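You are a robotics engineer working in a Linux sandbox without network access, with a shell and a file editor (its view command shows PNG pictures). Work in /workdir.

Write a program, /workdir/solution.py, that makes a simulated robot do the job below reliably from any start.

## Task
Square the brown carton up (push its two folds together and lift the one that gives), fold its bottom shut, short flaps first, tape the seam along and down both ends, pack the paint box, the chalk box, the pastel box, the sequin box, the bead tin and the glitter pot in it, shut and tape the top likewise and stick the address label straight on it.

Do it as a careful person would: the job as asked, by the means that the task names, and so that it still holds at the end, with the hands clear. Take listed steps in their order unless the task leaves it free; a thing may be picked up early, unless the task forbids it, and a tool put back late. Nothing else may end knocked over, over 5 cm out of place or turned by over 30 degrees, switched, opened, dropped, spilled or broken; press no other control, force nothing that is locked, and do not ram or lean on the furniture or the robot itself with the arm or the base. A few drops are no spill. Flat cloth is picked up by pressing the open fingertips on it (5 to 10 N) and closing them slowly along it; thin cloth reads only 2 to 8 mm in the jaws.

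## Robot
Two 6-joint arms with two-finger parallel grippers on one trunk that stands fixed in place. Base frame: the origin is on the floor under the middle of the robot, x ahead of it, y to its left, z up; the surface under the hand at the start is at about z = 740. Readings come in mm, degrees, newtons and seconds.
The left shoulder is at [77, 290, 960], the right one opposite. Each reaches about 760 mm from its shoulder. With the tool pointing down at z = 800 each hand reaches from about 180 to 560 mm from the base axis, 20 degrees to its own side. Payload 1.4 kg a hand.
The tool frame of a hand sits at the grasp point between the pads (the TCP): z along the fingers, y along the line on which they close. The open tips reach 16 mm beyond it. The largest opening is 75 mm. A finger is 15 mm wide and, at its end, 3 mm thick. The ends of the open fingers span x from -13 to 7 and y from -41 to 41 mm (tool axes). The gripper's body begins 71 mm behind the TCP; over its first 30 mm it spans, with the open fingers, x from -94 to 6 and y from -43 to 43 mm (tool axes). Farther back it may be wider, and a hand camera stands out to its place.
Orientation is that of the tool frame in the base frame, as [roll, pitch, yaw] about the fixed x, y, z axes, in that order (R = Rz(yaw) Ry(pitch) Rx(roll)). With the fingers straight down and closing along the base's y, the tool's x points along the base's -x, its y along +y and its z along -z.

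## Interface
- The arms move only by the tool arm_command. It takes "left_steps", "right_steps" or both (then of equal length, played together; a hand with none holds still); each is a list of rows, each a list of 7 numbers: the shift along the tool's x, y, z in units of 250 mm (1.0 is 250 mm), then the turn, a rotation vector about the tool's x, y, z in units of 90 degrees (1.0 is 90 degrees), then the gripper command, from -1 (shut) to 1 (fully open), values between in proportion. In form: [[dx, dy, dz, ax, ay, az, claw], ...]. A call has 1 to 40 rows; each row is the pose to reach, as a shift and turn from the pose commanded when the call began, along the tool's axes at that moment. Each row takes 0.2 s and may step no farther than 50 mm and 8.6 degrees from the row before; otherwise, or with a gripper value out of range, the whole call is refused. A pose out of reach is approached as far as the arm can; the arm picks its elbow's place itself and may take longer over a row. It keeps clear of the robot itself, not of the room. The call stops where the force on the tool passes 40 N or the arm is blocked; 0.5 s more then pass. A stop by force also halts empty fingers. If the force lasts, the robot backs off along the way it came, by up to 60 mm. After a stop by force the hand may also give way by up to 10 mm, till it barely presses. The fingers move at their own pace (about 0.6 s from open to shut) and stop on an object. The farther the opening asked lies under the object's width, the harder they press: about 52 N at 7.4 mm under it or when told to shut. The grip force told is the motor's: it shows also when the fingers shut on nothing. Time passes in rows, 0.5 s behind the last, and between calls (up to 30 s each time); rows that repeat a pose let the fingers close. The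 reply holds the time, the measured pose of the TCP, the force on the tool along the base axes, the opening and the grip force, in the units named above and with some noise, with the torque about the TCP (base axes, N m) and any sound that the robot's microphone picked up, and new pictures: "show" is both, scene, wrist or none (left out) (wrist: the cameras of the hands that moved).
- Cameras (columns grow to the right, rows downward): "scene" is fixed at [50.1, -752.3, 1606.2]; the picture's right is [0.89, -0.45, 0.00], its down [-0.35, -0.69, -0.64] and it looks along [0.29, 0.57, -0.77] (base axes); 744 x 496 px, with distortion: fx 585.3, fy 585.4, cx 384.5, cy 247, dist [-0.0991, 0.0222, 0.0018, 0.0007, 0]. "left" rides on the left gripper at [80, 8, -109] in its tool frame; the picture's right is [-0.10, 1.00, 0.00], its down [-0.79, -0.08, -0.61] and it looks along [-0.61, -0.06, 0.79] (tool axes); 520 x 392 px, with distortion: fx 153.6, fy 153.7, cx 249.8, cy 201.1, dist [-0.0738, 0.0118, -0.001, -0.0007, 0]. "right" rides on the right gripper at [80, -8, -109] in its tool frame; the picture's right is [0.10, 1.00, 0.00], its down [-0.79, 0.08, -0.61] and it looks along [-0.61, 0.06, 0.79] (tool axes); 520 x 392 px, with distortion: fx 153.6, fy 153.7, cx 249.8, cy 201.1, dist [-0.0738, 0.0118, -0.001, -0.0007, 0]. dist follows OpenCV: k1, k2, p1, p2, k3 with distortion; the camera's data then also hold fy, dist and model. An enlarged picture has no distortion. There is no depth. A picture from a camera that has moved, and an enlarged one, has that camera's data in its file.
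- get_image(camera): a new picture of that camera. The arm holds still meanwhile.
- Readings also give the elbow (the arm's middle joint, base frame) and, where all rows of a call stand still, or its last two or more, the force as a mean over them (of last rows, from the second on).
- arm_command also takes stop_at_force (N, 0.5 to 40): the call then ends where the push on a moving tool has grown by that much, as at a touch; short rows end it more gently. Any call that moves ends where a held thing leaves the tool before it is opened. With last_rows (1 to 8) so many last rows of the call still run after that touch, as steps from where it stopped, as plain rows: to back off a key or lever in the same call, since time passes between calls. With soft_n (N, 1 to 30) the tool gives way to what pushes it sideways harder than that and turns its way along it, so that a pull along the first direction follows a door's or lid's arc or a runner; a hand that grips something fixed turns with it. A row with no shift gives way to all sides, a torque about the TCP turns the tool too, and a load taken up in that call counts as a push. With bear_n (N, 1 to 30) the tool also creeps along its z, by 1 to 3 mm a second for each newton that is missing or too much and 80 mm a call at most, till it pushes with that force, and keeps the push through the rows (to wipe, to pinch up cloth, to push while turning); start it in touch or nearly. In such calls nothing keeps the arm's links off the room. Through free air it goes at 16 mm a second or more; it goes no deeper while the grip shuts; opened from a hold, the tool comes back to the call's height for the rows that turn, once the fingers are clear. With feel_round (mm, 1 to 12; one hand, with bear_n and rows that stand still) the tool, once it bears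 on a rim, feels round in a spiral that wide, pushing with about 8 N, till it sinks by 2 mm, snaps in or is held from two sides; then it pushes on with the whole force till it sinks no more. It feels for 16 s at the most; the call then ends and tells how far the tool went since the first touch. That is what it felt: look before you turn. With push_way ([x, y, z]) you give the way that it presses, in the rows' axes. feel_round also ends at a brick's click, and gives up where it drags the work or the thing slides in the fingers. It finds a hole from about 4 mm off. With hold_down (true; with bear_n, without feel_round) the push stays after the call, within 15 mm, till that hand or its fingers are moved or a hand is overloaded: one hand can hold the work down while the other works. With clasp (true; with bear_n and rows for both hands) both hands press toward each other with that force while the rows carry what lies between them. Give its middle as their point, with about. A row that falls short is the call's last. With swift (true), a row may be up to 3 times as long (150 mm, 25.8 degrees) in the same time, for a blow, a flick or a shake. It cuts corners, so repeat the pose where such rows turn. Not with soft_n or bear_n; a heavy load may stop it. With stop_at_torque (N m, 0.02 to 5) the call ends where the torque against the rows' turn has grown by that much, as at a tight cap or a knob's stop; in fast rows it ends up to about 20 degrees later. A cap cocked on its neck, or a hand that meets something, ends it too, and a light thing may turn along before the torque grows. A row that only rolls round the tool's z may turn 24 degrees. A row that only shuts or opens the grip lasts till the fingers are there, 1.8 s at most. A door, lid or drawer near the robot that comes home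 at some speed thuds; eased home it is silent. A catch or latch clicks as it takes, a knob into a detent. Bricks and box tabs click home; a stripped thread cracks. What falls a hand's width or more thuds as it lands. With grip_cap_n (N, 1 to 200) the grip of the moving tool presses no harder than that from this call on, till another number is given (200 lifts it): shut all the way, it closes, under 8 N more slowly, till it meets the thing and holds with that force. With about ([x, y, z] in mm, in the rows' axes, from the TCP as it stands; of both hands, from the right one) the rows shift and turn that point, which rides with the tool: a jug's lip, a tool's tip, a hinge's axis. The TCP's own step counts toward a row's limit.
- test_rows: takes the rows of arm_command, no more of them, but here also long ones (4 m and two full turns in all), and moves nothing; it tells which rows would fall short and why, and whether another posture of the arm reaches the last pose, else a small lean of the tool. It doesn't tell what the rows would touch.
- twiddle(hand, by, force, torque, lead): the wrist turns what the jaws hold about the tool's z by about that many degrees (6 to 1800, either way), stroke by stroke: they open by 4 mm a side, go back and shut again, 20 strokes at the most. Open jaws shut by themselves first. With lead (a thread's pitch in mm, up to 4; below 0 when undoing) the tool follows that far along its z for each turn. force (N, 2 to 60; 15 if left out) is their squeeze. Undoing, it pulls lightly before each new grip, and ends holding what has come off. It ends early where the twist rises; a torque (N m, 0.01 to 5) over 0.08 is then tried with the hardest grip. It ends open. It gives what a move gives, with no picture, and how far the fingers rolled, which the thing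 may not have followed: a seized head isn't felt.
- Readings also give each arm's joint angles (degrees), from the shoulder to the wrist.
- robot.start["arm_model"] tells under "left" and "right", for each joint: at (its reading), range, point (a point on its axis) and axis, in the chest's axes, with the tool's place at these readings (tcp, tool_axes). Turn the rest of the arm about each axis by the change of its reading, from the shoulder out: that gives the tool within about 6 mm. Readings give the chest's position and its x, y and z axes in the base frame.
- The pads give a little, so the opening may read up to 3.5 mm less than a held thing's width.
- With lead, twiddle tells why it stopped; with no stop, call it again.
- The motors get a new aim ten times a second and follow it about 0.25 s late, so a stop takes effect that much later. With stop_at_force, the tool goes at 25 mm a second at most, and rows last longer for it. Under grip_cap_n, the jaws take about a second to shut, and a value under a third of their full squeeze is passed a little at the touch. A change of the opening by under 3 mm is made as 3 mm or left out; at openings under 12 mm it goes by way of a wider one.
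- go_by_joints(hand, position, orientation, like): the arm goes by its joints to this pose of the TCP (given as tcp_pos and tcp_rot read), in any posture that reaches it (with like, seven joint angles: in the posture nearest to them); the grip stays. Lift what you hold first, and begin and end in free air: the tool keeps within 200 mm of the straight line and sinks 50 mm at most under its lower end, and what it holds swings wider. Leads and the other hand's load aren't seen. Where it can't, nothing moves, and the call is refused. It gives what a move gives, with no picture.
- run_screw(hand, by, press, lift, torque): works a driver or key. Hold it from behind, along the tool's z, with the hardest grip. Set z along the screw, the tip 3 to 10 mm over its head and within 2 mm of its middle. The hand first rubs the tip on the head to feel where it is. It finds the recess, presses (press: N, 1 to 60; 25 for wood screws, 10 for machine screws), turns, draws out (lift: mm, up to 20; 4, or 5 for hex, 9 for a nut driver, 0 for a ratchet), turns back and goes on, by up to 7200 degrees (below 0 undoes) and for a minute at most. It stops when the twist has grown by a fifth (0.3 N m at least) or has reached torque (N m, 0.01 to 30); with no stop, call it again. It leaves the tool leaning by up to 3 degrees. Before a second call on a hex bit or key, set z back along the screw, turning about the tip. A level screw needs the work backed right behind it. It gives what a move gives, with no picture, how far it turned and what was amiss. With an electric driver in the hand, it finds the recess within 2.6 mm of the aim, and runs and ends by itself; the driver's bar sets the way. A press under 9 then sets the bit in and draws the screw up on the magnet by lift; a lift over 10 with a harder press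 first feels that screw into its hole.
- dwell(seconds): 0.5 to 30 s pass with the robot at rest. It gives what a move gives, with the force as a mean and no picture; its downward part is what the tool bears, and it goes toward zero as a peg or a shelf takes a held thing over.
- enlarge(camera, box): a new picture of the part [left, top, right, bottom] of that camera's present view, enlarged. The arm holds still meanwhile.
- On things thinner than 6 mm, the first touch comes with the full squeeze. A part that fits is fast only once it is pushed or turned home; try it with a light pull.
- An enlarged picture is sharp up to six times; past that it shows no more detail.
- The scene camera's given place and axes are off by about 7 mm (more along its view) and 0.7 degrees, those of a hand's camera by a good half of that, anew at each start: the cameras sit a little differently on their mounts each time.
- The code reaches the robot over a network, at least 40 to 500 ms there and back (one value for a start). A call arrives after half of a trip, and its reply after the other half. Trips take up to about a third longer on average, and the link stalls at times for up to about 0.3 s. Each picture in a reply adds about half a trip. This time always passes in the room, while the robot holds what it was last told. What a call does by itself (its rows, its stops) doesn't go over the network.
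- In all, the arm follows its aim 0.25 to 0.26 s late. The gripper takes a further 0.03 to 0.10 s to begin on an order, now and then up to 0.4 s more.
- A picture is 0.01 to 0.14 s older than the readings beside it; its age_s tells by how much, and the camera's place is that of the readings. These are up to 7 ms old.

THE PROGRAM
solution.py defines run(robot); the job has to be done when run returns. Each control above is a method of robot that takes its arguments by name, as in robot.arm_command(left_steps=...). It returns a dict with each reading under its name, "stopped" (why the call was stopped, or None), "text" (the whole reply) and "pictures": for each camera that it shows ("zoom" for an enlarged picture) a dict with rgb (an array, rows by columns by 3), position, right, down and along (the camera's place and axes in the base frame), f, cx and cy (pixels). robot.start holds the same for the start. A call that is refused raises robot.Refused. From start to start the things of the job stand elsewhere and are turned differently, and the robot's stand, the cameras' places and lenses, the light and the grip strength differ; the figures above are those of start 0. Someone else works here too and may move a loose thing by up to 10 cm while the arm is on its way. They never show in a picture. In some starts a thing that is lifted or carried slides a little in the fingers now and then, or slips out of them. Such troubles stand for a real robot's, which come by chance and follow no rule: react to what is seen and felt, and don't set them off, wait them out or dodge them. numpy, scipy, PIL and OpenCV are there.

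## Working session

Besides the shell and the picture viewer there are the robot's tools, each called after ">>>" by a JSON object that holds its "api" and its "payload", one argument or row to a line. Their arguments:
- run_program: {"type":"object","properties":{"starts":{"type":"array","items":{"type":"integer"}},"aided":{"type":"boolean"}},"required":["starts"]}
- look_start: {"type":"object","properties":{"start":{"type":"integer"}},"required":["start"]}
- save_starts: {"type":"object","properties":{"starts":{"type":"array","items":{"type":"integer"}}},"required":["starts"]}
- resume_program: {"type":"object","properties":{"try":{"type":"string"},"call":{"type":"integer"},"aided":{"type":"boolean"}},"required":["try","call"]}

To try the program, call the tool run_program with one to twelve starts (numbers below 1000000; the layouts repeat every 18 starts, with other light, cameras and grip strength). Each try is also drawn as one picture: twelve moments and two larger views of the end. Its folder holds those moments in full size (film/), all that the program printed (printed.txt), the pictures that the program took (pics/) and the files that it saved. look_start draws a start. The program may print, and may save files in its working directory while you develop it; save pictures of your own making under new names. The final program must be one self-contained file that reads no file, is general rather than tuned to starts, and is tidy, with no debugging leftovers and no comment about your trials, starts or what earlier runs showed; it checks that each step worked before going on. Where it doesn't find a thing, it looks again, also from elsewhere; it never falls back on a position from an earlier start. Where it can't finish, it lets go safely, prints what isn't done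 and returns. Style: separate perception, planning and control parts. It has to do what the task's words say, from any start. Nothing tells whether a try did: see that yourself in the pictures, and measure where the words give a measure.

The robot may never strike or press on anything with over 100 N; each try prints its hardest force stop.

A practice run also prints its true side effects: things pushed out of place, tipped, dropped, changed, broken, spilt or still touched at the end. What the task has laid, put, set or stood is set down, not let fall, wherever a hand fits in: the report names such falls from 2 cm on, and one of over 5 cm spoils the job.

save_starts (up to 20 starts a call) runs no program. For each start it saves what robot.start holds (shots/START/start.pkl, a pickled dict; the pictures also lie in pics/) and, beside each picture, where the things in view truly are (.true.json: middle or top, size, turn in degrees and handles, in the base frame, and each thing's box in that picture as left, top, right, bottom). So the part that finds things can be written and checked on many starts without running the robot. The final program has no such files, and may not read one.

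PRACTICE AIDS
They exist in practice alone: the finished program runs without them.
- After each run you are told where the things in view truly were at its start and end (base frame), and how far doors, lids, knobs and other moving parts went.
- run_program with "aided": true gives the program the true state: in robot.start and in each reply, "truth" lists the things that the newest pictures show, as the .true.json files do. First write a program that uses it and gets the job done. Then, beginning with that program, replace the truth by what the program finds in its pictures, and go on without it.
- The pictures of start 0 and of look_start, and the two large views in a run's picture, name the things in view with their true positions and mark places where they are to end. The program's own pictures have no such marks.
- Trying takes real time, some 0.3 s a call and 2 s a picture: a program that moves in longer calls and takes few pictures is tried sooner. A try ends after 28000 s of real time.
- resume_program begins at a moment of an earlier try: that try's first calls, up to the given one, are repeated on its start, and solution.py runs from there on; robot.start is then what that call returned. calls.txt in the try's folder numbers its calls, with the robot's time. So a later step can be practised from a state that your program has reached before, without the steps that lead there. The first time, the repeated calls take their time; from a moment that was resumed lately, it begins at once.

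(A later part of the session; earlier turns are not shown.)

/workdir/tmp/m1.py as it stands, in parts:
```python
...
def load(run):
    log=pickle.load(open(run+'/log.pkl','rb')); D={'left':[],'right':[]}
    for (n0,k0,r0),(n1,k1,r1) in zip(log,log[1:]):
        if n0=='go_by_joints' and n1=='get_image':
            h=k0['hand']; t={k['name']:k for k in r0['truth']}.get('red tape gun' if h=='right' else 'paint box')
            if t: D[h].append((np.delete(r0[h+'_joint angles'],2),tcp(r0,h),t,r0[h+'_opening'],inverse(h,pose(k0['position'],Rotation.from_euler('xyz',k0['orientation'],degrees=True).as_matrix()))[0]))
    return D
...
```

```bash
cd /workdir && cat exp/c0.py exp/g0.py; ls exp; cat b show py; ls runs | tail -5
```

```text
def flaps(rig,cams=('scene',)):
    t={}
    for cam in cams: t.update({k['name']:k for k in rig.robot.get_image(camera=cam)['truth']})
    ab=lambda n:''.join(w[0] for w in n.split()[2:4]) or 'C'
    say('   TRUTH',' '.join('%s:%s'%(ab(n), round(k['now']) if 'now' in k else (k.get('centre'),k['yaw'],k.get('tilt'))) for n,k in sorted(t.items()) if 'carton' in n and 'inside' not in n))
    return t
def tip(p,R): return pose(np.asarray(p,float)-R[:,2]*16,R)
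def clasp_hand(h,C,pitch,off,gam=35,half=121.7,sg=-1):
    s=SIDE[h]; d=rot(EY,pitch)@EX; n=-s*EY; g=np.radians(gam)
    return C@tip(-n*(half+off),aim(np.cos(g)*n+np.sin(g)*d,sg*d))
def nat(C,hd,pitch,roll=0):
    return C[:3,:3]@rot(EZ,hd)@rot(EY,pitch)@rot(EX,roll)@TOOL_AXES
def clasp_path(C,off,f,gam,spin,lift=0.0):
    return {h:(clasp_hand(h,C,spin,off,gam),-SIDE[h]*C[:3,1]*f+EZ*lift) for h in SIDE}
def cat(ws): return {h:[w[h] for w in ws] for h in SIDE}
def roll_hand(h,C,spin,off,fw=0.22,dn=0.22,half=121.7):
    s=SIDE[h]; n=-s*EY; z=vec(fw,-s*np.sqrt(1-fw*fw-dn*dn),-dn)
    R=from_rotvec(np.degrees(np.arcsin(np.hypot(fw,dn)))*unit(np.cross(n,z)))@aim(n,rot(EY,spin)@-EX)
    return C@tip(-n*(half+off),R)
def roll_path(C,off,f,spin,lift=0.0,**k):
    return {h:(roll_hand(h,C,spin,off,**k),-SIDE[h]*C[:3,1]*f+EZ*lift) for h in SIDE}
def brief(rig,s,F):
    t={}
    for cam in('scene','left','right'): t.update({k['name']:k for k in rig.robot.get_image(camera=cam)['truth']})
    o=[]
    for h in SIDE:
        w=t.get('brown carton %s wall'%h); o+=[h[0],w and apply(inv(F),w['centre']).round(),'tip',apply(inv(F)@rig.read[h],(0,0,16)).round(),'F',rig.force[h][1]]
    k=t.get('brown carton',{}); print(s,*o,k.get('tilt'),k.get('yaw'),t.get('brown carton left wall',{}).get('now'),file=_logf,flush=True)
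def roll_best(h,C,spin,off):
    fws=np.arange(-0.1,0.5,0.01); T=np.array([roll_hand(h,C,spin,off,fw=f) for f in fws]); q,m=inverse_many(h,T)
    return T[np.argmax(np.minimum(m,10)-0.1*abs(q[:,3])-20*abs(fws))]
def roll_path(C,off,f,spin,lift=0.0):
    return {h:(roll_best(h,C,spin,off),-SIDE[h]*C[:3,1]*f+EZ*lift) for h in SIDE}
def quiet():
    global say
    s0=say; say=lambda *a:s0(*a) if '!!' in a[0] or 'STOP' in a[0] or 'TRUTH' in a[0] else None
    return s0
ALL=('scene','left','right')
def short(S,h,th,r=None,off=4,load=1,hz=183.5):
    s=SIDE[h]; t=np.radians(th); r=r or np.interp(th,[0,90,140],[68,60,58]); d=vec(0,-s*np.sin(t),np.cos(t)); n=vec(0,s*np.cos(t),np.sin(t))
    p=np.radians(np.interp(th,[0,90,150],[20,48,72])); z=unit(vec(np.interp(th,[0,90,150],[0.42,0.35,0.25]),-s*np.cos(p),-np.sin(p)))
    F=load*(200+1.6*th)/r*np.clip(th/15,0,1)
    return S@tip(vec(0,s*122,hz)+d*r+n*off,aim(z,vec(-0.4,s*np.sin(p),-np.cos(p)))),-S[:3,:3]@n*F
def long_(S,h,th,off=4,load=1,hz=187.5):
    s=SIDE[h]; t=np.radians(th); r=66; d=vec(s*np.sin(t),0,np.cos(t)); n=vec(-s*np.cos(t),0,np.sin(t))
    if h=='right': R=nat(np.eye(4),35,np.interp(th,[0,90],[58,50])); off+=20*np.tan(np.radians(max(0,28-th)))
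    else: R=nat(np.eye(4),-50,np.interp(th,[0,90],[25,45]))
    F=load*(280+2.2*th)/r*np.clip(th/15,0,1)
    return S@tip(vec(-s*86,s*np.clip(th,0,70)*0.75,hz)+d*r+n*off,R),-S[:3,:3]@n*F
def long_(S,h,th,off=4,load=1,hz=187.5,r=64):
    s=SIDE[h]; t=np.radians(th); d=vec(s*np.sin(t),0,np.cos(t)); n=vec(-s*np.cos(t),0,np.sin(t))
    R=nat(np.eye(4),*({'left':(-24,15,-7),'right':(86,45,57)} if hz>150 else {'left':(-29,35,7),'right':(98,42,45)})[h])
    F=load*(260+1.5*th)/r*np.clip(th/15,0,1)
    return S@tip(vec(-s*86,0,hz)+d*r+n*off,R),-S[:3,:3]@n*F
def standing(rig,old=None):
    t=flaps(rig,ALL); a,b=t.get('brown carton left wall'),t.get('brown carton right wall')
    if not(a and b) or a['centre'][2]<770: return old
    a,b=vec(*a['centre']),vec(*b['centre'])
    return pose((*(a+b)[:2]/2,740),rot(EZ,heading(a-b)-90))
FLIP=pose(R=rot(EZ,180))
def seam_hold(S,th,y=90,r=70,hz=187.5,F=None,pitch=60):
    t=np.radians(th); R=nat(S,-85,np.interp(th,[45,90],[48,pitch]))
    f=2*(260+1.5*th)/r*np.sin(t) if F is None else F
    return tip(apply(S,(0,y,hz+r*np.cos(t)+5*np.sin(t))),R),-EZ*f
def seam_open(th,r=70): return float(np.clip((2*(86-r*np.sin(np.radians(th)))+2*np.cos(np.radians(th))*3)/37.5-1,-1,1))
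def tip_stiffness(h,q):
    J=jacobian(h,q); z=forward(h,q)[:3,2]*0.014
    Jt=J[:,:3]+np.cross(J[:,3:],z)
    return np.linalg.inv(Jt.T@(Jt/STIFFNESS[:,None])+np.eye(3)*1e-3)/1000
def follow(rig,paths,extra,gain=0.6,limit=8,**kw):
    """one call per waypoint; extra force integrates the tip error"""
    for k in range(len(next(iter(paths.values())))):
        rig.move(**{h:(p[k][0],p[k][1]+extra.get(h,0)) for h,p in paths.items()},**kw)
        for h in extra:
            e=apply(paths[h][k][0],(0,0,14))-apply(rig.read[h],(0,0,14))
            extra[h]=extra[h]+gain*tip_stiffness(h,rig.q[h])@e
            extra[h]*=min(1,limit/np.linalg.norm(extra[h]))
            print('   f',h[0],'err',e.round(),'extra',extra[h],file=_logf)
def long_(S,h,th,off=4,load=1,hz=187.5,r=62,y=-75):
    s=SIDE[h]; t=np.radians(th); d=vec(s*np.sin(t),0,np.cos(t)); n=vec(-s*np.cos(t),0,np.sin(t))
    R=nat(np.eye(4),*{'left':(-36,22,10),'right':(68,57,25)}[h])
    if h=='right': off+=np.interp(th,[0,25],[6,0])
    F=load*(260+1.5*th)/r*np.clip(th/15,0,1)
    return S@tip(vec(-s*86,y,hz)+d*r+n*off,R),-S[:3,:3]@n*F
def grasp(beta,X=-192,Z=0):
    b=np.radians(beta); return pose((X,32.5,Z),aim(vec(np.sin(b),0,-np.cos(b)),vec(-np.cos(b),0,-np.sin(b))))
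def gun(p,t,al):
    a=np.radians(al); X=-np.cos(a)*t-np.sin(a)*EZ; Z=np.cross(EZ,t)
    return pose(p,np.column_stack([X,np.cross(Z,X),Z]))
def tell2(rig,cam='scene',keys=('gun','tape')):
    t={k['name']:k for k in rig.robot.get_image(camera=cam)['truth']}
    for n,k in t.items():
        if any(w in n for w in keys): say('   T',{a:b for a,b in k.items() if a not in('box',)})
    return t
def held(P,H,F=(0,0,0),at=(0,0,0),w=4.3):
    T=P@H; F=np.asarray(F,float); W=vec(0,0,w)
    return T,np.r_[F+W,(np.cross(apply(P,at)-T[:3,3],F)+np.cross(apply(P,(-110,42,-4))-T[:3,3],W))/1000]
def where(rig,H,t=None):
    P=rig.read['right']@inv(H); s='   roller %s'%P[:3,3]
    t=tell2(rig,keys=('tape s','strip','piece')) if t is None else t
    g=t.get('red tape gun'); say(s,'alpha %.0f'%np.degrees(np.arctan2(-P[2,0],P[2,1])),'centre err',g and inv(P)[:3,:3]@(vec(*g['centre'])-apply(P,(-141.5,50.5,0))), 'handle',g and 'handles' in g and apply(inv(P),g['handles'][0]),[n for n in t if 'tape' in n and 'gun' not in n and 'measure' not in n],'carton',t.get('brown carton',{}).get('centre'))
def gtruth(rig):
    for cam in ('scene','left','right'):
        t={k['name']:k for k in rig.robot.get_image(camera=cam)['truth']}
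        g=t.get('red tape gun')
        if g and 'handles' in g: return g,t
    return None,t
def fitgun(g,P0):
    def res(x):
        P=pose(P0[:3,3]+x[:3],from_rotvec(x[3:])@P0[:3,:3])
        return np.r_[apply(P,(-141.5,50.5,0))-g['centre'],apply(P,(-235,32.5,0))-g['handles'][0],2*(np.degrees(np.arccos(P[2,2]))-g['tilt']),2*wrap(heading(P[:2,0])-g['yaw'])*np.hypot(*P[:2,0]),0.05*x[3:]]
    x=least_squares(res,np.zeros(6)).x
    return pose(P0[:3,3]+x[:3],from_rotvec(x[3:])@P0[:3,:3])
def where(rig,H):
    P0=rig.read['right']@inv(H); g,t=gtruth(rig)
    if g is None: say('   no gun truth'); return H
    P=fitgun(g,P0)
    say('   roller',P[:3,3],'alpha %.0f'%np.degrees(np.arctan2(-P[2,0],P[2,1])),'tilt',g['tilt'],'vs read',P[:3,3]-P0[:3,3],[n for n in t if 'tape' in n and 'gun' not in n and 'measure' not in n],'carton',t.get('brown carton',{}).get('centre'))
    return inv(P)@rig.read['right']
def regauge(rig):
    for h in SIDE: rig.aimed[h]=TRUNK@rig.aimed[h]; rig.read[h]=TRUNK@rig.read[h]
class Taper:
    def __init__(s,rig,S,H,top): s.rig,s.S,s.H,s.top=rig,S,H,top; s.extra=np.zeros(3)
    def now(s): return apply(inv(s.S),(s.rig.read['right']@inv(s.H))[:3,3])
    def go(s,y,z,al=88,press=(0,0),tries=3,tol=4,gain=0.6,**kw):
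        rig,S=s.rig,s.S; R=S[:3,:3]; n=vec(0,*press); Pj=np.eye(3)-(np.outer(n,n)/(n@n) if n.any() else 0)
        s.extra=Pj@s.extra
        for k in range(tries):
            rig.move(right=held(gun(apply(S,(0,y,z)),R[:,1],al),s.H,F=R@(n+s.extra),w=3.7),step=8,turn=3,hold=1,**kw)
            e=Pj@(vec(0,y,z)-s.now()); J=jacobian('right',rig.q['right']); arm=((rig.read['right']@inv(s.H))[:3,3]-rig.read['right'][:3,3])/1000
            Jt=(J[:,:3]+np.cross(J[:,3:],arm))@R; K=np.linalg.inv(Jt.T@(Jt/STIFFNESS[:,None])+np.eye(3)*2e-3)/1000
            print('  go',(y,z,al),'at',s.now().round(),'extra',s.extra,'F',R.T@rig.force['right'],[l for l in rig.reply['text'].split('\n') if l.startswith(('heard','stopped'))],file=_logf)
            s.extra=s.extra+gain*Pj@K@e; s.extra*=min(1,7/max(np.linalg.norm(s.extra),1e-9))
            if np.linalg.norm(e)<tol: break
c0.py
cal4.py
e1.py
e10.py
e11.py
e12.py
e13.py
e14.py
e15.py
e16.py
e17.py
e18.py
e19.py
e2.py
e20.py
e21.py
e22.py
e23.py
e24.py
e3.py
e4.py
e5.py
e6.py
e7.py
e8.py
e9.py
g0.py
l0.py
#!/bin/bash
cd /workdir; ./build.sh src/kin.py src/vik.py src/body.py src/cam0.py src/ctl0.py src/dev.py exp/cal4.py "$@"; [ -n "$R" ] && python3 embed.py $R; python3 dry.py > tmp/dry.out 2>&1; n=$(wc -l < tmp/dry.out); if [ $n -gt 10 ]; then head -4 tmp/dry.out | cut -c1-200; echo "... $n lines"; tail -4 tmp/dry.out | cut -c1-200; else cut -c1-200 tmp/dry.out; fi; date
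#!/bin/bash
cd /workdir; d=$(ls -d runs/* | tail -1); rm -f tmp/a.png; date; grep -v '^jump' $d/dev.txt | sed "s/; the commanded pose now lies on the row's line, as far along as the tool got//; s/the force on the tool changed by as much as was asked/touch/" | cut -c1-${W:-220} | grep -v "${V:-^$}" | tail -${N:-60}; ls $d/v*.png >/dev/null 2>&1 && python3 mont.py tmp/a.png ${1:-3} ${2:-0.7} $(ls $d/v*.png)
#!/bin/bash
cd /workdir; PYTHONPATH=/workdir:$PYTHONPATH exec python3 "$@"
042_start4
043_start4
044_start4
045_start4
046_start4
```

```bash
cd /workdir && for f in e4 e5 e14 e16 e18 e19 e22 e23 e24 l0; do echo "#### $f"; cat exp/$f.py; done; cat exp/cal4.py | cut -c1-300
```

```text
#### e4
def experiment(robot):
    rig=Rig(robot)
    C=pose((441,-61,740),rot(EZ,-110+90))   # x: tube axis to the top flaps, y: to the left
    a,u=C[:3,0],C[:3,1]
    def hand(h,y,z,tilt,x=0):
        s=SIDE[h]; R=aim(-EZ*np.cos(np.radians(tilt))-s*u*np.sin(np.radians(tilt))+a*(0.45 if s>0 else 0.1),-a)
        return pose(apply(C,(x,y,z))-R[:,2]*16,R)
    tip=lambda h:apply(inv(C)@rig.read[h],(0,0,16))
    rig.jump('left',hand('left',150,120,35)); rig.jump('right',hand('right',-315,120,35))
    rig.move(left=hand('left',140,20,35),right=hand('right',-310,25,35),claw=-1)
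    rig.move(left=(hand('left',135,0,35),-EZ*3),right=(hand('right',-305,0,35),-EZ*2),step=8,hold=1)
    rig.move(left=(hand('left',124,0,35),-EZ*3-u*3),right=(hand('right',-294,3,35),u*3),step=5,hold=1)
    say(tip('left'),tip('right'))
    yl=tip('left')[1]; yr=tip('right')[1]
    rig.move(left=(hand('left',yl,0,35),-EZ*3-u*6),right=(hand('right',yr+2,40,35),u*6+EZ*1),step=8,hold=1)
    tell(rig)
    for F in [15,20,25,30,34,37]:
        d=unit(u*410-EZ*38)
        rig.move(left=(hand('left',yl,0,35),-EZ*3-d*F),right=(hand('right',yr+2,40,35),d*F+EZ*1),step=8,hold=2)
        say(F,tip('left'),tip('right')); t=tell(rig)
        if t['brown carton back wall']['now']<174 or rig.reply['stopped']: break
    rig.look('scene',at=apply(C,(0,-80,60)),size=700); rig.look('left'); rig.look('right')
    for th in [20,30,45,60,75,90,105,115]:
        t=np.radians(th); r=168; F=min(F,F*0.2/np.sin(t)+2)
        p=vec(0,-120-r*np.cos(t),r*np.sin(t)); d=C[:3,:3]@unit(vec(0,120,0)-p)
        rig.move(left=(hand('left',yl,0,35),-EZ*3-u*F),right=(hand('right',p[1]+yl-124-2,p[2]-5,35+th*0.2),d*F),step=8,hold=2)
        tell(rig)
        if th in(45,115): rig.look('scene',at=apply(C,(0,-80,60)),size=700)
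    rig.move(right=shifted(rig.aimed['right'],-u*90+EZ*30),left=rig.aimed['left'],step=10)
    tell(rig)
    rig.move(right=shifted(rig.aimed['right'],-u*90+EZ*30),left=shifted(rig.aimed['left'],u*30+EZ*100),step=10)
    tell(rig);rig.look('scene',at=apply(C,(0,-80,60)),size=700)
#### e5
def experiment(robot):
    rig=Rig(robot)
    C=pose((398,-90,740),rot(EZ,-105+90))   # x: tube axis to the top flaps, y: to the left
    a,u=C[:3,0],C[:3,1]
    def hand(h,y,z,tilt,x=0):
        s=SIDE[h]; R=aim(-EZ*np.cos(np.radians(tilt))-s*u*np.sin(np.radians(tilt))+a*(0.45 if s>0 else 0.1),-a)
        return pose(apply(C,(x,y,z))-R[:,2]*16,R)
    def wall(th,r=155,off=4):
        t=np.radians(th); return hand('right',-120-r*np.cos(t)-off*np.sin(t),r*np.sin(t)-off*np.cos(t),np.interp(th,[50,90,130,170],[65,55,35,10]))
    for top in [140,152,165]:
        rig.move(left=hand('left',140,40,55),right=shifted(wall(45),(0,0,40)))
        rig.move(left=hand('left',124,4,55),right=wall(45),step=10)
        rig.move(right=[wall(t) for t in range(50,126,5)],step=10); tell(rig)
        rig.move(left=hand('left',200,10,55),right=wall(130),step=10);rig.move(left=hand('left',330,130,30))
        rig.move(right=[wall(t) for t in range(130,top+1,2)],step=10,hold=3); tell(rig)
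        if top==152: rig.look('scene',at=apply(C,(0,0,60)),size=700)
        rig.move(right=[wall(t) for t in range(top,44,-5)],step=10); t=tell(rig)
        robot.dwell(seconds=10); t=tell(rig)
        c=t.get('brown carton')
        if c: C=pose((*c['centre'][:2],740),rot(EZ,c['yaw']+90)); a,u=C[:3,0],C[:3,1]
    rig.move(right=shifted(rig.aimed['right'],(0,-50,100)))
    robot.dwell(seconds=30); tell(rig);rig.look('scene',at=apply(C,(0,0,60)),size=700)
#### e14
def experiment(robot):
    global say
    rig=Rig(robot); F=6; s0=say; say=lambda *a:s0(*a) if '!!' in a[0] or 'STOP' in a[0] else None
    c=truth(rig,'brown carton'); a0=-35
    C=pose((*c['centre'][:2],830),rot(EZ,c['yaw']+90))
    for h in SIDE: rig.jump(h,roll_best(h,shifted(C,(0,0,80)),a0,60))
    rig.move(**roll_path(C,25,0,a0),step=15,claw=-1); rig.move(**roll_path(C,2,F,a0),step=5,hold=2)
    D=lambda z:pose((370,-85,z),rot(EZ,-11))
    brief(rig,0,C)
    rig.move(**cat([roll_path(shifted(C,(0,0,20)),2,F,a0,.6),roll_path(D(915),2,F,a0,.6)]),step=10); brief(rig,0,D(915))
    for s in range(15,91,15):
        rig.move(**cat([roll_path(D(915),2,F,a0+k,.6) for k in (s-10,s-5,s)]),turn=4); brief(rig,s,D(915)@pose(R=rot(EY,s)))
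    rig.move(**roll_path(D(873),2,F,a0+90),step=5,hold=1); brief(rig,90,D(873))
    rig.move(**roll_path(D(873),40,0,a0+90),step=8); brief(rig,90,D(873))
    rig.look('scene',at=vec(370,-85,870),size=600)
#### e16
def experiment(robot):
    rig=Rig(robot); S=pose((372.5,-84.5,740),rot(EZ,-11))
    both=lambda f,ths,**k:{h:[f(S,h,t,**k) for t in ths] for h in SIDE}
    rig.move(**both(short,range(0,51,10),load=0),step=15)
    rig.move(**both(short,range(55,121,5)),step=10,hold=1); flaps(rig,ALL)
    for top in (135,150,160):
        rig.move(**both(short,range(top-10,top+1,5)),step=10,hold=1); flaps(rig,ALL)
    rig.look('scene',at=apply(S,(0,0,150)),size=500)
    rig.move(**both(short,range(150,50,-10),load=0),step=15); flaps(rig,ALL)
    rig.move(**{h:shifted(short(S,h,40)[0],(0,SIDE[h]*20,50)) for h in SIDE})
    up=lambda h:shifted(long_(S,h,0,off=25)[0],(0,0,45))
    rig.move(**{h:up(h) for h in SIDE})
    rig.move(**both(long_,[0],off=15),step=10); flaps(rig,ALL)
    for top in (20,50,90):
        rig.move(**both(long_,range({20:0,50:25,90:55}[top],top+1,5)),step=10,hold=1); flaps(rig,ALL)
        rig.look('scene',at=apply(S,(0,0,150)),size=500)
    rig.move(**both(long_,range(80,20,-10),load=0),step=15); flaps(rig,ALL)
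    rig.move(**{h:shifted(rig.aimed[h],(0,SIDE[h]*90,40)) for h in SIDE}); flaps(rig,ALL)
    rig.look('scene',at=apply(S,(0,0,150)),size=500); rig.look('left',at=apply(S,(0,0,180)),size=400)
#### e18
def experiment(robot):
    rig=Rig(robot); S=pose((374.4,-81,740),rot(EZ,-11))
    both=lambda f,ths,**k:{h:[f(S,h,t,**k) for t in ths] for h in SIDE}
    up=lambda h:shifted(long_(S,h,0,off=25)[0],(0,0,45))
    s0=quiet()
    rig.move(**{h:[shifted(between(rig.aimed[h],up(h),0.5),(0,SIDE[h]*30,25)),up(h)] for h in SIDE})
    rig.move(**both(long_,[0],off=15),step=10)
    rig.move(**both(long_,range(0,16,5)),step=10,hold=1); flaps(rig,ALL)
    ex={'right':np.zeros(3)}
    for ths in ((15,25,35,45),(55,65,75,83,90)):
        follow(rig,dict(right=[long_(S,'right',t) for t in ths],left=[long_(S,'left',15,load=np.cos(np.radians(t))) for t in ths]),ex,step=6,gain=0.4); flaps(rig,ALL)
    rig.move(right=(rig.aimed['right'],rig.push['right'][:3]+vec(-2,0,-6)),hold=1); flaps(rig,ALL)
    ex={'left':np.zeros(3)}
    for ths in ((15,25,35,45),(55,65,75,83,90)):
        follow(rig,dict(left=[long_(S,'left',t) for t in ths]),ex,step=6,gain=0.4); flaps(rig,ALL)
    rig.look('scene',at=apply(S,(0,0,150)),size=500)
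    rig.move(**both(long_,range(80,20,-10),load=0),step=15); flaps(rig,ALL)
    rig.move(**{h:shifted(rig.aimed[h],(0,SIDE[h]*120,40)) for h in SIDE}); S=standing(rig,S)
    G=pose((446,-473,769),rot(EZ,23))@pose((141.5,-50.5,0)); H=grasp(20,-195,-2)@FLIP
    rig.jump('right',shifted(G@H,(0,0,130)))
    rig.move(left=shifted(seam_hold(S,45,F=0)[0],(0,0,25)),claw=1)
    globals()['say']=s0
    rig.move(left=seam_hold(S,45,F=0),step=10)
    for th in (55,70,90):
        rig.move(left=[seam_hold(S,t) for t in (th-8,th)],step=6,claw=seam_open(th),hold=1); flaps(rig,ALL)
    rig.move(left=seam_hold(S,90,F=22),hold=2); S=standing(rig,S); rig.memo['S']=S
    rig.look('scene',at=apply(S,(0,0,150)),size=500); rig.look('left')
    quiet()
    rig.move(right=shifted(G@H,(0,0,45)),claw=0.3)
    rig.move(right=G@H,step=10,hold=2)
    rig.grip('right',0)
    rig.move(right=held(shifted(G,(0,0,120)),H,w=3.7),step=10,hold=2)
    t=S[:3,1]; P=gun(apply(S,(0,-175,140)),t,88)
    P0=shifted(G,(0,0,120))
    rig.move(right=[held(shifted(between(P0@H,P@H,s),(0,0,60*np.sin(np.pi*s)))@inv(H),H,w=3.7) for s in np.arange(1,11)/10],step=20,turn=5,hold=2); globals()['say']=s0; rig.memo['H']=where(rig,H)
    rig.look('scene',at=apply(P,(-60,0,0)),size=500); rig.look('right'); rig.look('left')
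#### e19
def experiment(robot):
    rig=Rig(robot); regauge(rig); S=rig.memo['S']; top=189.5; H=where(rig,rig.memo['H']); quiet()
    rig.move(left=[seam_hold(S,t,F=0,pitch=66) for t in (80,60)],claw=seam_open(60),step=8)
    rig.move(left=shifted(seam_hold(S,45,F=0)[0],(0,0,15)),claw=1); S=standing(rig,S)
    rig.move(left=[shifted(seam_hold(S,45,F=0,y=10)[0],(0,0,15)),seam_hold(S,45,F=0,y=10)])
    for th in (55,70,90): rig.move(left=[seam_hold(S,t,y=10) for t in (th-8,th)],step=6,claw=seam_open(th),hold=1)
    rig.move(left=seam_hold(S,90,F=22,y=10),hold=2); S=standing(rig,S)
    tp=Taper(rig,S,H,top); see=lambda p:(flaps(rig,ALL),rig.look('scene',at=apply(S,p),size=280))
    tp.go(-145,135); tp.go(-134,135,press=(4,0))
    for z in (150,165,180): tp.go(-134,z,press=(4,0))
    see((0,-120,160))
    tp.go(-134,top+16,press=(1.5,0)); see((0,-120,160))
    tp.go(-120,top+18); tp.go(-102,top+16); see((0,-110,170))
    tp.go(-102,top+12,press=(0,-5))
    for y in (-88,-75): tp.go(y,top+12,press=(0,-5))
    see((0,-100,170)); rig.memo.update(S=S,H=H,extra=tp.extra)
#### e22
def experiment(robot):
    rig=Rig(robot); S=rig.memo['S']; top=189.5; H=where(rig,rig.memo['H']); quiet()
    tp=Taper(rig,S,H,top); tp.extra=rig.memo['extra']
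    tp.go(-75,top+14,tries=1)
    rig.move(left=seam_hold(S,90,F=0,y=10),hold=2); flaps(rig,ALL)
    rig.move(left=shifted(seam_hold(S,90,F=0,y=40,pitch=45)[0],(0,0,40)),hold=2,step=10); flaps(rig,ALL)
    rig.look('scene',at=apply(S,(0,-60,180)),size=350)
    L=lambda S,x,y,z,hd=-80,roll=0:tip(apply(S,(x,y,z)),nat(S,hd,20,roll))
    rig.move(left=[L(S,0,170,240),L(S,0,150,140)],claw=1); rig.move(left=L(S,0,126,140),step=8)
    for y in (-55,-35,-15,5): tp.go(y,top+12,80,press=(0,-3),tries=1)
    S=standing(rig,S)
    rig.move(left=L(S,0,122-95,140),step=4,hold=1); S=tp.S=standing(rig,S@pose((0,-95,0))); print('now',tp.now(),file=_logf)
    rig.move(left=[L(S,-30,170,140),L(S,-68,140,150,-48,87)],claw=-1); rig.move(left=L(S,-68,123,150,-48,87),step=5,hold=1)
    def see(): flaps(rig,('left',)); rig.look('left',at=apply(S,(0,135,175)),size=260)
    tp.go(110,top+12,75,press=(0,-3),tries=1); see()
    for y,z in ((140,top+12),(165,top+10),(168,top-10),(168,top-30),(168,top-50),(168,top-65)):
        tp.go(y,z,75,tries=2); see()
    rig.memo.update(S=S,H=H,extra=tp.extra)
#### e23
def lab(rig,cams=ALL):
    t={}
    for cam in cams: t.update({k['name']:k for k in rig.robot.get_image(camera=cam)['truth']})
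    k=t.get('address label'); say('   TRUTH',k and {a:b for a,b in k.items() if a not in('box','name')},[n for n in t if 'label' in n and n!='address label']); return k
def experiment(robot):
    rig=Rig(robot); S=rig.memo['S']; H=rig.memo['H']; s0=quiet()
    P=rig.aimed['right']@inv(H); G=pose((446,-473,769),rot(EZ,23))@pose((141.5,-50.5,0))
    P1=gun(apply(S,(0,100,260)),S[:3,1],88); P2=gun(apply(S,(0,-175,240)),S[:3,1],88); P0=shifted(G,(0,0,140))
    rig.move(right=[held(p,H,w=3.7) for p in (gun(apply(S,(0,168,230)),S[:3,1],88),P1,P2)],step=20)
    rig.move(right=[held(between(P2@H,P0@H,s)@inv(H),H,w=3.7) for s in np.arange(1,11)/10],step=20,turn=5)
    rig.move(right=[held(shifted(G,(0,0,10)),H,w=3.7),held(shifted(G,(0,0,-2)),H,w=0)],step=10,hold=2); rig.grip('right',50)
    rig.move(right=shifted(G@H,(0,0,150)))
    rig.move(left=shifted(rig.aimed['left'],(-30,120,150)))
    L=pose((681,-525,815),rot(EZ,-5)); T=lambda x,z=0,p=3:pose(apply(L,(x,0,z)),nat(L,0,p,90))
    print([inverse('right',t)[1] for t in (T(-120,60),T(-53))],file=_logf)
    globals()['say']=s0
    rig.jump('right',T(-130,70,20)); rig.move(right=T(-130,70,20),hold=3,claw=-0.2); lab(rig,('right',)); rig.look('right',at=apply(L,(0,0,0)),size=260)
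    rig.move(right=T(-100),step=10,hold=3); rig.look('right',at=apply(L,(0,0,0)),size=260)
    rig.move(right=T(-53),step=8,hold=3); rig.look('right',at=apply(L,(0,0,0)),size=260)
    rig.grip('right',0); lab(rig,('right',)); rig.look('right',at=apply(L,(0,0,0)),size=260)
    rig.move(right=T(-53,25),step=4,hold=3); lab(rig,('right',)); rig.look('right',at=apply(L,(0,0,20)),size=260)
    rig.move(right=T(-73,100),step=8,hold=3); lab(rig,('right',)); rig.look('right',at=apply(L,(-20,0,100)),size=260); rig.look('scene',at=apply(L,(-20,0,70)),size=400)
#### e24
def experiment(robot):
    rig=Rig(robot); S=rig.memo['S']; s0=quiet(); top=189.5
    L=pose(apply(S,(0,20,top)),rot(EZ,40)); T=lambda x,z,p:pose(apply(L,(x,0,z)),nat(L,0,p,90))
    def see(): lab(rig,('right',)); rig.look('left',at=L[:3,3],size=220)
    Lf=lambda x,z,F=0:(tip(apply(L,(x,0,z)),nat(np.eye(4),-60,45,0)),-EZ*F)
    rig.move(right=[shifted(rig.aimed['right'],(-60,0,120)),T(-43,110,5)],step=20)
    rig.move(left=Lf(90,60),claw=-1)
    rig.move(right=T(-43,45,5),step=8,hold=2); see()
    globals()['say']=s0
    rig.move(right=T(-46,30,10),step=4,hold=2); see()
    rig.move(right=T(-51,15,24),step=4,turn=3,hold=2); see()
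    rig.move(left=[Lf(35,25),Lf(35,0,8)],step=5,hold=2); see()
    rig.grip('right',12); see()
    rig.move(right=T(-95,15,24),step=4,hold=1); see()
    rig.move(right=T(-150,80,24))
    rig.move(left=Lf(35,30),step=8); see()
    rig.move(left=[Lf(0,20),Lf(0,0,8),Lf(0,0,8),Lf(0,20),Lf(-40,20),Lf(-40,0,8),Lf(-40,0,8),Lf(-40,40),Lf(90,60)],step=8); see()
    rig.look('scene',at=L[:3,3],size=300)
#### l0
def lab(rig,cams=ALL):
    t={}
    for cam in cams: t.update({k['name']:k for k in rig.robot.get_image(camera=cam)['truth']})
    k=t.get('address label'); say('   TRUTH',k and {a:b for a,b in k.items() if a not in('box','name')},[n for n in t if 'label' in n and n!='address label']); return k
SCENE=dict(position=[-28.8,-765.7,1527.5],right=[0.6766,-0.7364,0],along=[0.5484,0.5038,-0.6674],f=627.3,cx=384.5,cy=247)
def dev_calibration(rig):
    rig.model['left'].offset=vec(0.19,0.0,0.1,1.5,-0.03,0.36); rig.model['left'].mount=pose((0,1.8,2),from_rotvec((0.25,0,-0.03)))
    rig.model['right'].offset=vec(-0.44,-0.45,1.1,0.5,-0.65,-1.4); rig.model['right'].mount=pose((0.6,-2.7,-3.6),from_rotvec((0.2,-0.33,-0.3)))
DOWN=aim(-EZ,-EX)
def truth(rig,name=None):
    t={k['name']:k for k in rig.robot.get_image(camera='scene')['truth']}
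    return t if name is None else t.get(name)
def tell(rig,cam='scene'):
    t={k['name']:k for k in rig.robot.get_image(camera=cam)['truth']}
    ab=lambda n:''.join(w[0] for w in n.split()[2:4]) or 'C'
    say('   TRUTH',' '.join('%s:%s'%(ab(n), round(k['now']) if 'now' in k else (k.get('centre'),k['yaw'],k.get('tilt'))) for n,k in sorted(t.items()) if ('carton' in n or 'gun' in n) and 'inside' not in n))
    return t
```

View /workdir/start0/pics/000_scene.png

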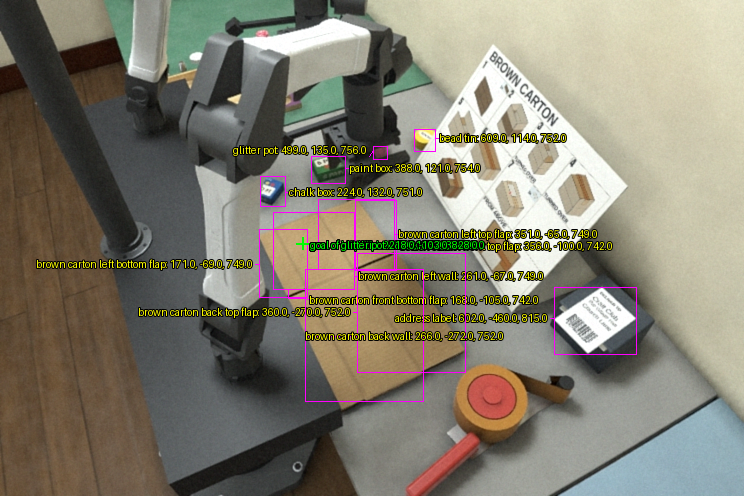

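```bash
cd /workdir && ls tmp | tr '\n' ' '; echo; ls runs/046_start4 | tr '\n' ' '; echo; ls runs/003* | tr '\n' ' '; cat embed.py dry.py build.sh; python3 -c "
import json
t=json.load(open('shots/4/pics/000_scene.true.json'))
for k in t['things']: print({a:b for a,b in k.items() if a!='box'})
" | cut -c1-260
```

```text
a.png b.png c1.py cal.pkl dry dry.out g1.py g2.py h.py k.py k1.py k10.py k11.py k12.py k2.py k3.py k4.py k5.py k6.py k9.py l.py lay.py m0.png m1.png m1.py m2.png m2.py m3.py m4.py m5.py m6.py m7.py m8.py o1.py o2.py s1.py s2.py s3.py s4.py s5.py s6.py s7.py sheet.png t1.py 
calls.txt dev.txt film film.png log.pkl pics printed.txt solution.py states.pkl v01_left.pkl v01_left.png v02_left.pkl v02_left.png v03_left.pkl v03_left.png v04_left.pkl v04_left.png v05_left.pkl v05_left.png v06_left.pkl v06_left.png v07_left.pkl v07_left.png v08_left.pkl v08_left.png v09_scene.pkl v09_scene.png 
calls.txt film film.png pics printed.txt solution.py import sys,pickle,zlib,base64,glob
t,c=sys.argv[1].split(':'); d=glob.glob(f'/workdir/runs/{int(t):03d}_*')[0]
S=pickle.load(open(d+'/states.pkl','rb')); n=int(open(d+'/calls.txt').read().strip().split('\n')[-1].split()[0]); off=n-max(S); c=int(c) if c else n
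open('/workdir/solution.py','a').write('\nRESUME=(%d,%r)\n'%(c,base64.b64encode(zlib.compress(pickle.dumps(S[c-off]))).decode()))
print('resume',d.split('/')[-1],c)
import sys, os, pickle, numpy as np, glob, json
os.makedirs('/workdir/tmp/dry',exist_ok=True); src=open('/workdir/solution.py').read(); os.chdir('/workdir/tmp/dry')
G={}; exec(compile(src,'solution.py','exec'),G); globals().update({k:G[k] for k in 'pose inverse Rotation from_rotvec'.split()})
class Fake:
    class Refused(Exception): pass
    def __init__(s,n=4):
        s.start=pickle.load(open(f'/workdir/shots/{n}/start.pkl','rb')); s.T={}; s.o={'left':75,'right':75}
        for h in s.o: s.T[h]=pose(s.start[h+'_tcp_pos'],Rotation.from_euler('xyz',s.start[h+'_tcp_rot'],degrees=True).as_matrix())
        s.truth=json.load(open(f'/workdir/shots/{n}/pics/000_scene.true.json'))['things']
    def r(s):
        d=dict(stopped=None,text='',t=0,truth=s.truth,pictures=dict(s.start['pictures'],zoom=s.start['pictures']['left']))
        for h,T in s.T.items():
            q=inverse(h,T)[0]
            d.update({h+'_tcp_pos':T[:3,3],h+'_tcp_rot':Rotation.from_matrix(T[:3,:3]).as_euler('xyz',degrees=True),h+'_joint angles':np.insert(q if q is not None else np.zeros(6),2,0),h+'_wrist_force':[0,0,0],h+'_opening':s.o[h],h+'_grasp_force':0,h+'_ft_torque':[0,0,0]})
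        return d
    def arm_command(s,**k):
        for h in s.T:
            if h+'_steps' in k:
                w=k[h+'_steps'][-1]; s.T[h]=s.T[h]@pose(np.array(w[:3])*250,from_rotvec(np.array(w[3:6])*90)); s.o[h]=37.5*(w[6]+1)
        return s.r()
    def go_by_joints(s,hand,position,orientation,**k):
        s.T[hand]=pose(position,Rotation.from_euler('xyz',orientation,degrees=True).as_matrix())
        m=inverse(hand,s.T[hand])[1]
        if m<1: print('jump margin',hand,position,m)
        return s.r()
    def __getattr__(s,n): return lambda **k:s.r()
G['run'](Fake(int(sys.argv[1]) if len(sys.argv)>1 else 4))
os.system('grep -A1 "!!" dev.txt | cut -c1-100')
#!/bin/bash
cat "$@" > /workdir/solution.py
python3 -m py_compile /workdir/solution.py
{'name': 'brown carton', 'centre': [441.0, -61.0, 742.0], 'size': [240.0, 101.0, 4.0], 'yaw': -110.0, 'tilt': 0, 'foot_top_z': [740.0, 743.0]}
{'name': 'paint box', 'centre': [465.0, 187.0, 754.0], 'size': [90.0, 45.0, 28.0], 'yaw': 158.0, 'tilt': 0, 'foot_top_z': [740.0, 768.0]}
{'name': 'brown carton inside', 'top': [400.0, -45.0, 828.0], 'size': [228.0, 158.0], 'yaw': -110.0}
{'name': 'chalk box', 'centre': [345.0, 187.0, 751.0], 'size': [85.0, 52.0, 22.0], 'yaw': -102.0, 'tilt': 0, 'foot_top_z': [740.0, 762.0]}
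{'name': 'pastel box', 'centre': [447.0, 299.0, 750.0], 'size': [75.0, 48.0, 20.0], 'yaw': -51.0, 'tilt': 0, 'foot_top_z': [740.0, 760.0]}
{'name': 'sequin box', 'centre': [589.0, 113.0, 752.0], 'size': [60.0, 45.0, 24.0], 'yaw': 129.0, 'tilt': 0, 'foot_top_z': [740.0, 764.0]}
{'name': 'bead tin', 'centre': [569.0, 216.0, 752.0], 'size': [52.0, 52.0, 24.0], 'yaw': -116.0, 'tilt': 0, 'foot_top_z': [740.0, 764.0]}
{'name': 'glitter pot', 'centre': [677.0, 190.0, 756.0], 'size': [42.0, 42.0, 32.0], 'yaw': 167.0, 'tilt': 0, 'foot_top_z': [740.0, 772.0]}
{'name': 'address label', 'centre': [681.0, -525.0, 815.0], 'size': [76.0, 114.0, 0.0], 'yaw': -95.0, 'tilt': 0, 'foot_top_z': [814.0, 816.0]}
{'name': 'wooden gift tray', 'centre': [350.0, 480.0, 755.0], 'size': [237.0, 313.0, 30.0], 'yaw': -90.0, 'tilt': 0, 'foot_top_z': [740.0, 770.0]}
{'name': 'round tape measure', 'centre': [394.0, 658.0, 752.0], 'size': [45.0, 45.0, 24.0], 'yaw': 90.0, 'tilt': 0, 'foot_top_z': [740.0, 764.0]}
{'name': 'brown carton back bottom flap', 'centre': [294.0, -187.0, 752.0], 'handles': [[248.0, -211.0, 752.0]], 'moves': 'turns', 'axis': [-0.35, -0.94, 0.0], 'pivot': [334.0, -202.0, 752.0], 'now': 0.0, 'shut_open': [90.0, 0.0]}
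{'name': 'ribbon roll', 'centre': [220.0, 658.0, 753.0], 'size': [52.0, 52.0, 26.0], 'yaw': 90.0, 'tilt': 0, 'foot_top_z': [740.0, 766.0]}
{'name': 'needle case', 'centre': [451.0, 658.0, 763.0], 'size': [14.0, 14.0, 46.0], 'yaw': 90.0, 'tilt': 0, 'foot_top_z': [740.0, 786.0]}
{'name': 'brown carton right bottom flap', 'centre': [285.0, -221.0, 745.0], 'handles': [[262.0, -183.0, 744.0]], 'moves': 'turns', 'axis': [0.35, 0.94, -0.03], 'pivot': [326.0, -236.0, 745.0], 'now': -0.0, 'shut_open': [90.0, 0.0]}
{'name': 'brown carton back wall', 'centre': [382.0, -220.0, 752.0], 'moves': 'turns', 'axis': [-0.94, 0.35, 0.0], 'pivot': [340.0, -332.0, 750.0], 'now': 178.0, 'shut_open': [90.0, 0.0]}
```

View /workdir/tmp/sheet.png

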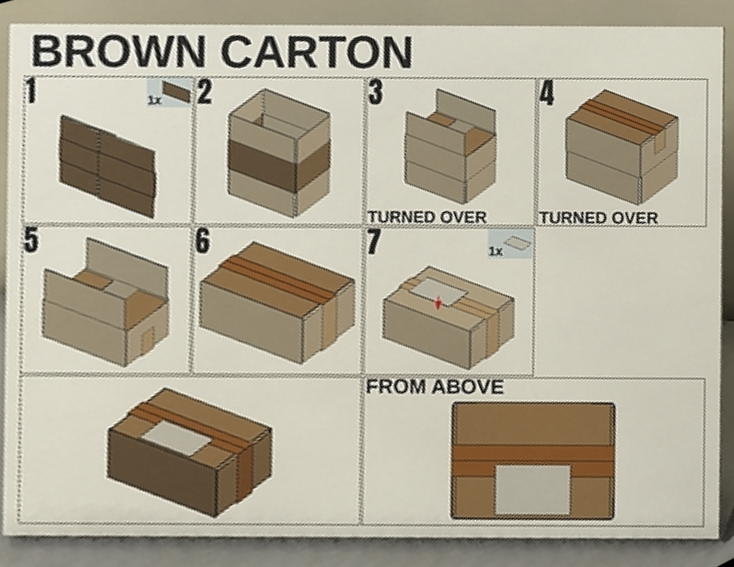

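```bash
cd /workdir && cat tmp/lay.py | head -30; ./py tmp/lay.py 2>&1 | cut -c1-230 | head -24; head -20 runs/046_start4/calls.txt; cat tmp/c1.py | head -60
```

```text
from tools import *
ims=[]
for s in range(18):
    t={}
    for c in ('scene','left','right'):
        d=json.load(open(f'shots/{s}/pics/000_{c}.true.json'))
        for k in (d if isinstance(d,list) else d['things']): t[k['name']]=k
    im=np.full((300,420,3),255,np.uint8); sc=0.28
    P=lambda p:(int(210-p[1]*sc),int(280-p[0]*sc))
    for g in range(0,900,100): cv2.line(im,P((g,-750)),P((g,750)),(235,235,235),1)
    for g in range(-700,800,100): cv2.line(im,P((0,g)),P((900,g)),(235,235,235) if g else (180,180,180),1)
    def rect(c,sz,yaw,col):
        pts=[P(vec(*c[:2])+rot(EZ,yaw)[:2,:2]@vec(a*sz[0]/2,b*sz[1]/2)) for a,b in((1,1),(1,-1),(-1,-1),(-1,1))]
        cv2.polylines(im,[np.array(pts)],True,col,1)
    for n,k in t.items():
        if n=='brown carton':
            c=vec(*k['centre'])+rot(EZ,k['yaw'])@vec(85,0,0); rect(c,(410,271),k['yaw'],(150,90,0))
        elif 'carton' in n: pass
        elif 'size' in k and 'centre' in k:
            col=(255,0,0) if 'gun' in n else (0,0,255) if 'label' in n else (0,150,0) if any(w in n for w in('paint box','chalk box','pastel box','sequin box','bead tin','glitter pot')) else (120,120,120)
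            rect(k['centre'],k['size'],k['yaw'],col)
            if 'handles' in k: cv2.circle(im,P(k['handles'][0]),3,col,-1)
    for y in(-300,300): cv2.circle(im,P((60,y)),10,(0,0,0),1)
    cv2.putText(im,str(s),(5,15),0,0.5,(0,0,0),1)
    ims.append(im)
save('tmp/a.png',np.vstack([np.hstack(ims[i:i+4]+[np.full_like(ims[0],255)]*(4-len(ims[i:i+4]))) for i in range(0,18,4)]))
1 1.4 s go_by_joints
2 3.0 s go_by_joints
3 4.4 s arm_command
4 6.3 s arm_command
5 8.3 s arm_command
6 10.8 s arm_command
7 10.9 s get_image
8 13.4 s arm_command
9 13.6 s get_image
10 15.5 s arm_command
11 15.6 s get_image
12 17.5 s arm_command
13 17.7 s get_image
14 19.6 s arm_command
15 19.7 s get_image
16 19.9 s enlarge
17 20.1 s enlarge
18 20.3 s enlarge
19 23.1 s arm_command
20 23.2 s get_image
from tools import *
def sheetT(p): return pose((p[0],p[1],p[2]),rot(EZ,p[3])@rot(EY,p[4])@rot(EX,p[5]))@pose(R=np.array([[0,0,1],[-1,0,0],[0,-1,0.]]))
p0=np.array([669.25,-158.59,741,2.45,28.98,0]); P0=sheetT(p0); lo=np.array([-280,-370]); hi=np.array([280,70])
ref=view(sorted(glob.glob('runs/004_start4/pics/*zoom.png'))[1]); A=np.eye(4); A[:2,:2]=[[.98,.01],[0,.98]]
P=sheetT(p0+[-37.73,-17.67,1.19,-0.34,1.4,-0.37])@A
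g0=cv2.GaussianBlur(cv2.cvtColor(ref.flatten(P0,lo,hi),cv2.COLOR_RGB2GRAY).astype(np.float32),(0,0),2.5)
ims=[]
for f in sys.argv[1:]:
    v=dview(f); g=cv2.cvtColor(v.flatten(P,lo,hi),cv2.COLOR_RGB2GRAY).astype(np.float32); out=[]; half,rad=28,30
    for c in [(x,y) for x in range(-180,181,30) for y in range(-275,-20,28)]:
        x,y=np.array(c)-lo; t=g0[y-half:y+half+1,x-half:x+half+1]
        if t.std()<12: continue
        m=cv2.matchTemplate(g[y-half-rad:y+half+rad+1,x-half-rad:x+half+rad+1],t,cv2.TM_CCOEFF_NORMED); _,s,_,(i,j)=cv2.minMaxLoc(m)
        if s>0.85: out.append((*c,i-rad,j-rad))
    out=np.array(out); d=np.median(out[:,2:],0); c=out[:,:2].mean(0); a=unit(apply(P,(*c,0))-v.T[:3,3]); b=unit(apply(P,(*(c+d),0))-v.T[:3,3])
    print(f,len(out),'shift',d,'sd',out[:,2:].std(0),'dist',np.linalg.norm(apply(P,(*c,0))-v.T[:3,3]).round(),'true-minus-model rot',np.degrees(np.cross(b,a)))
```

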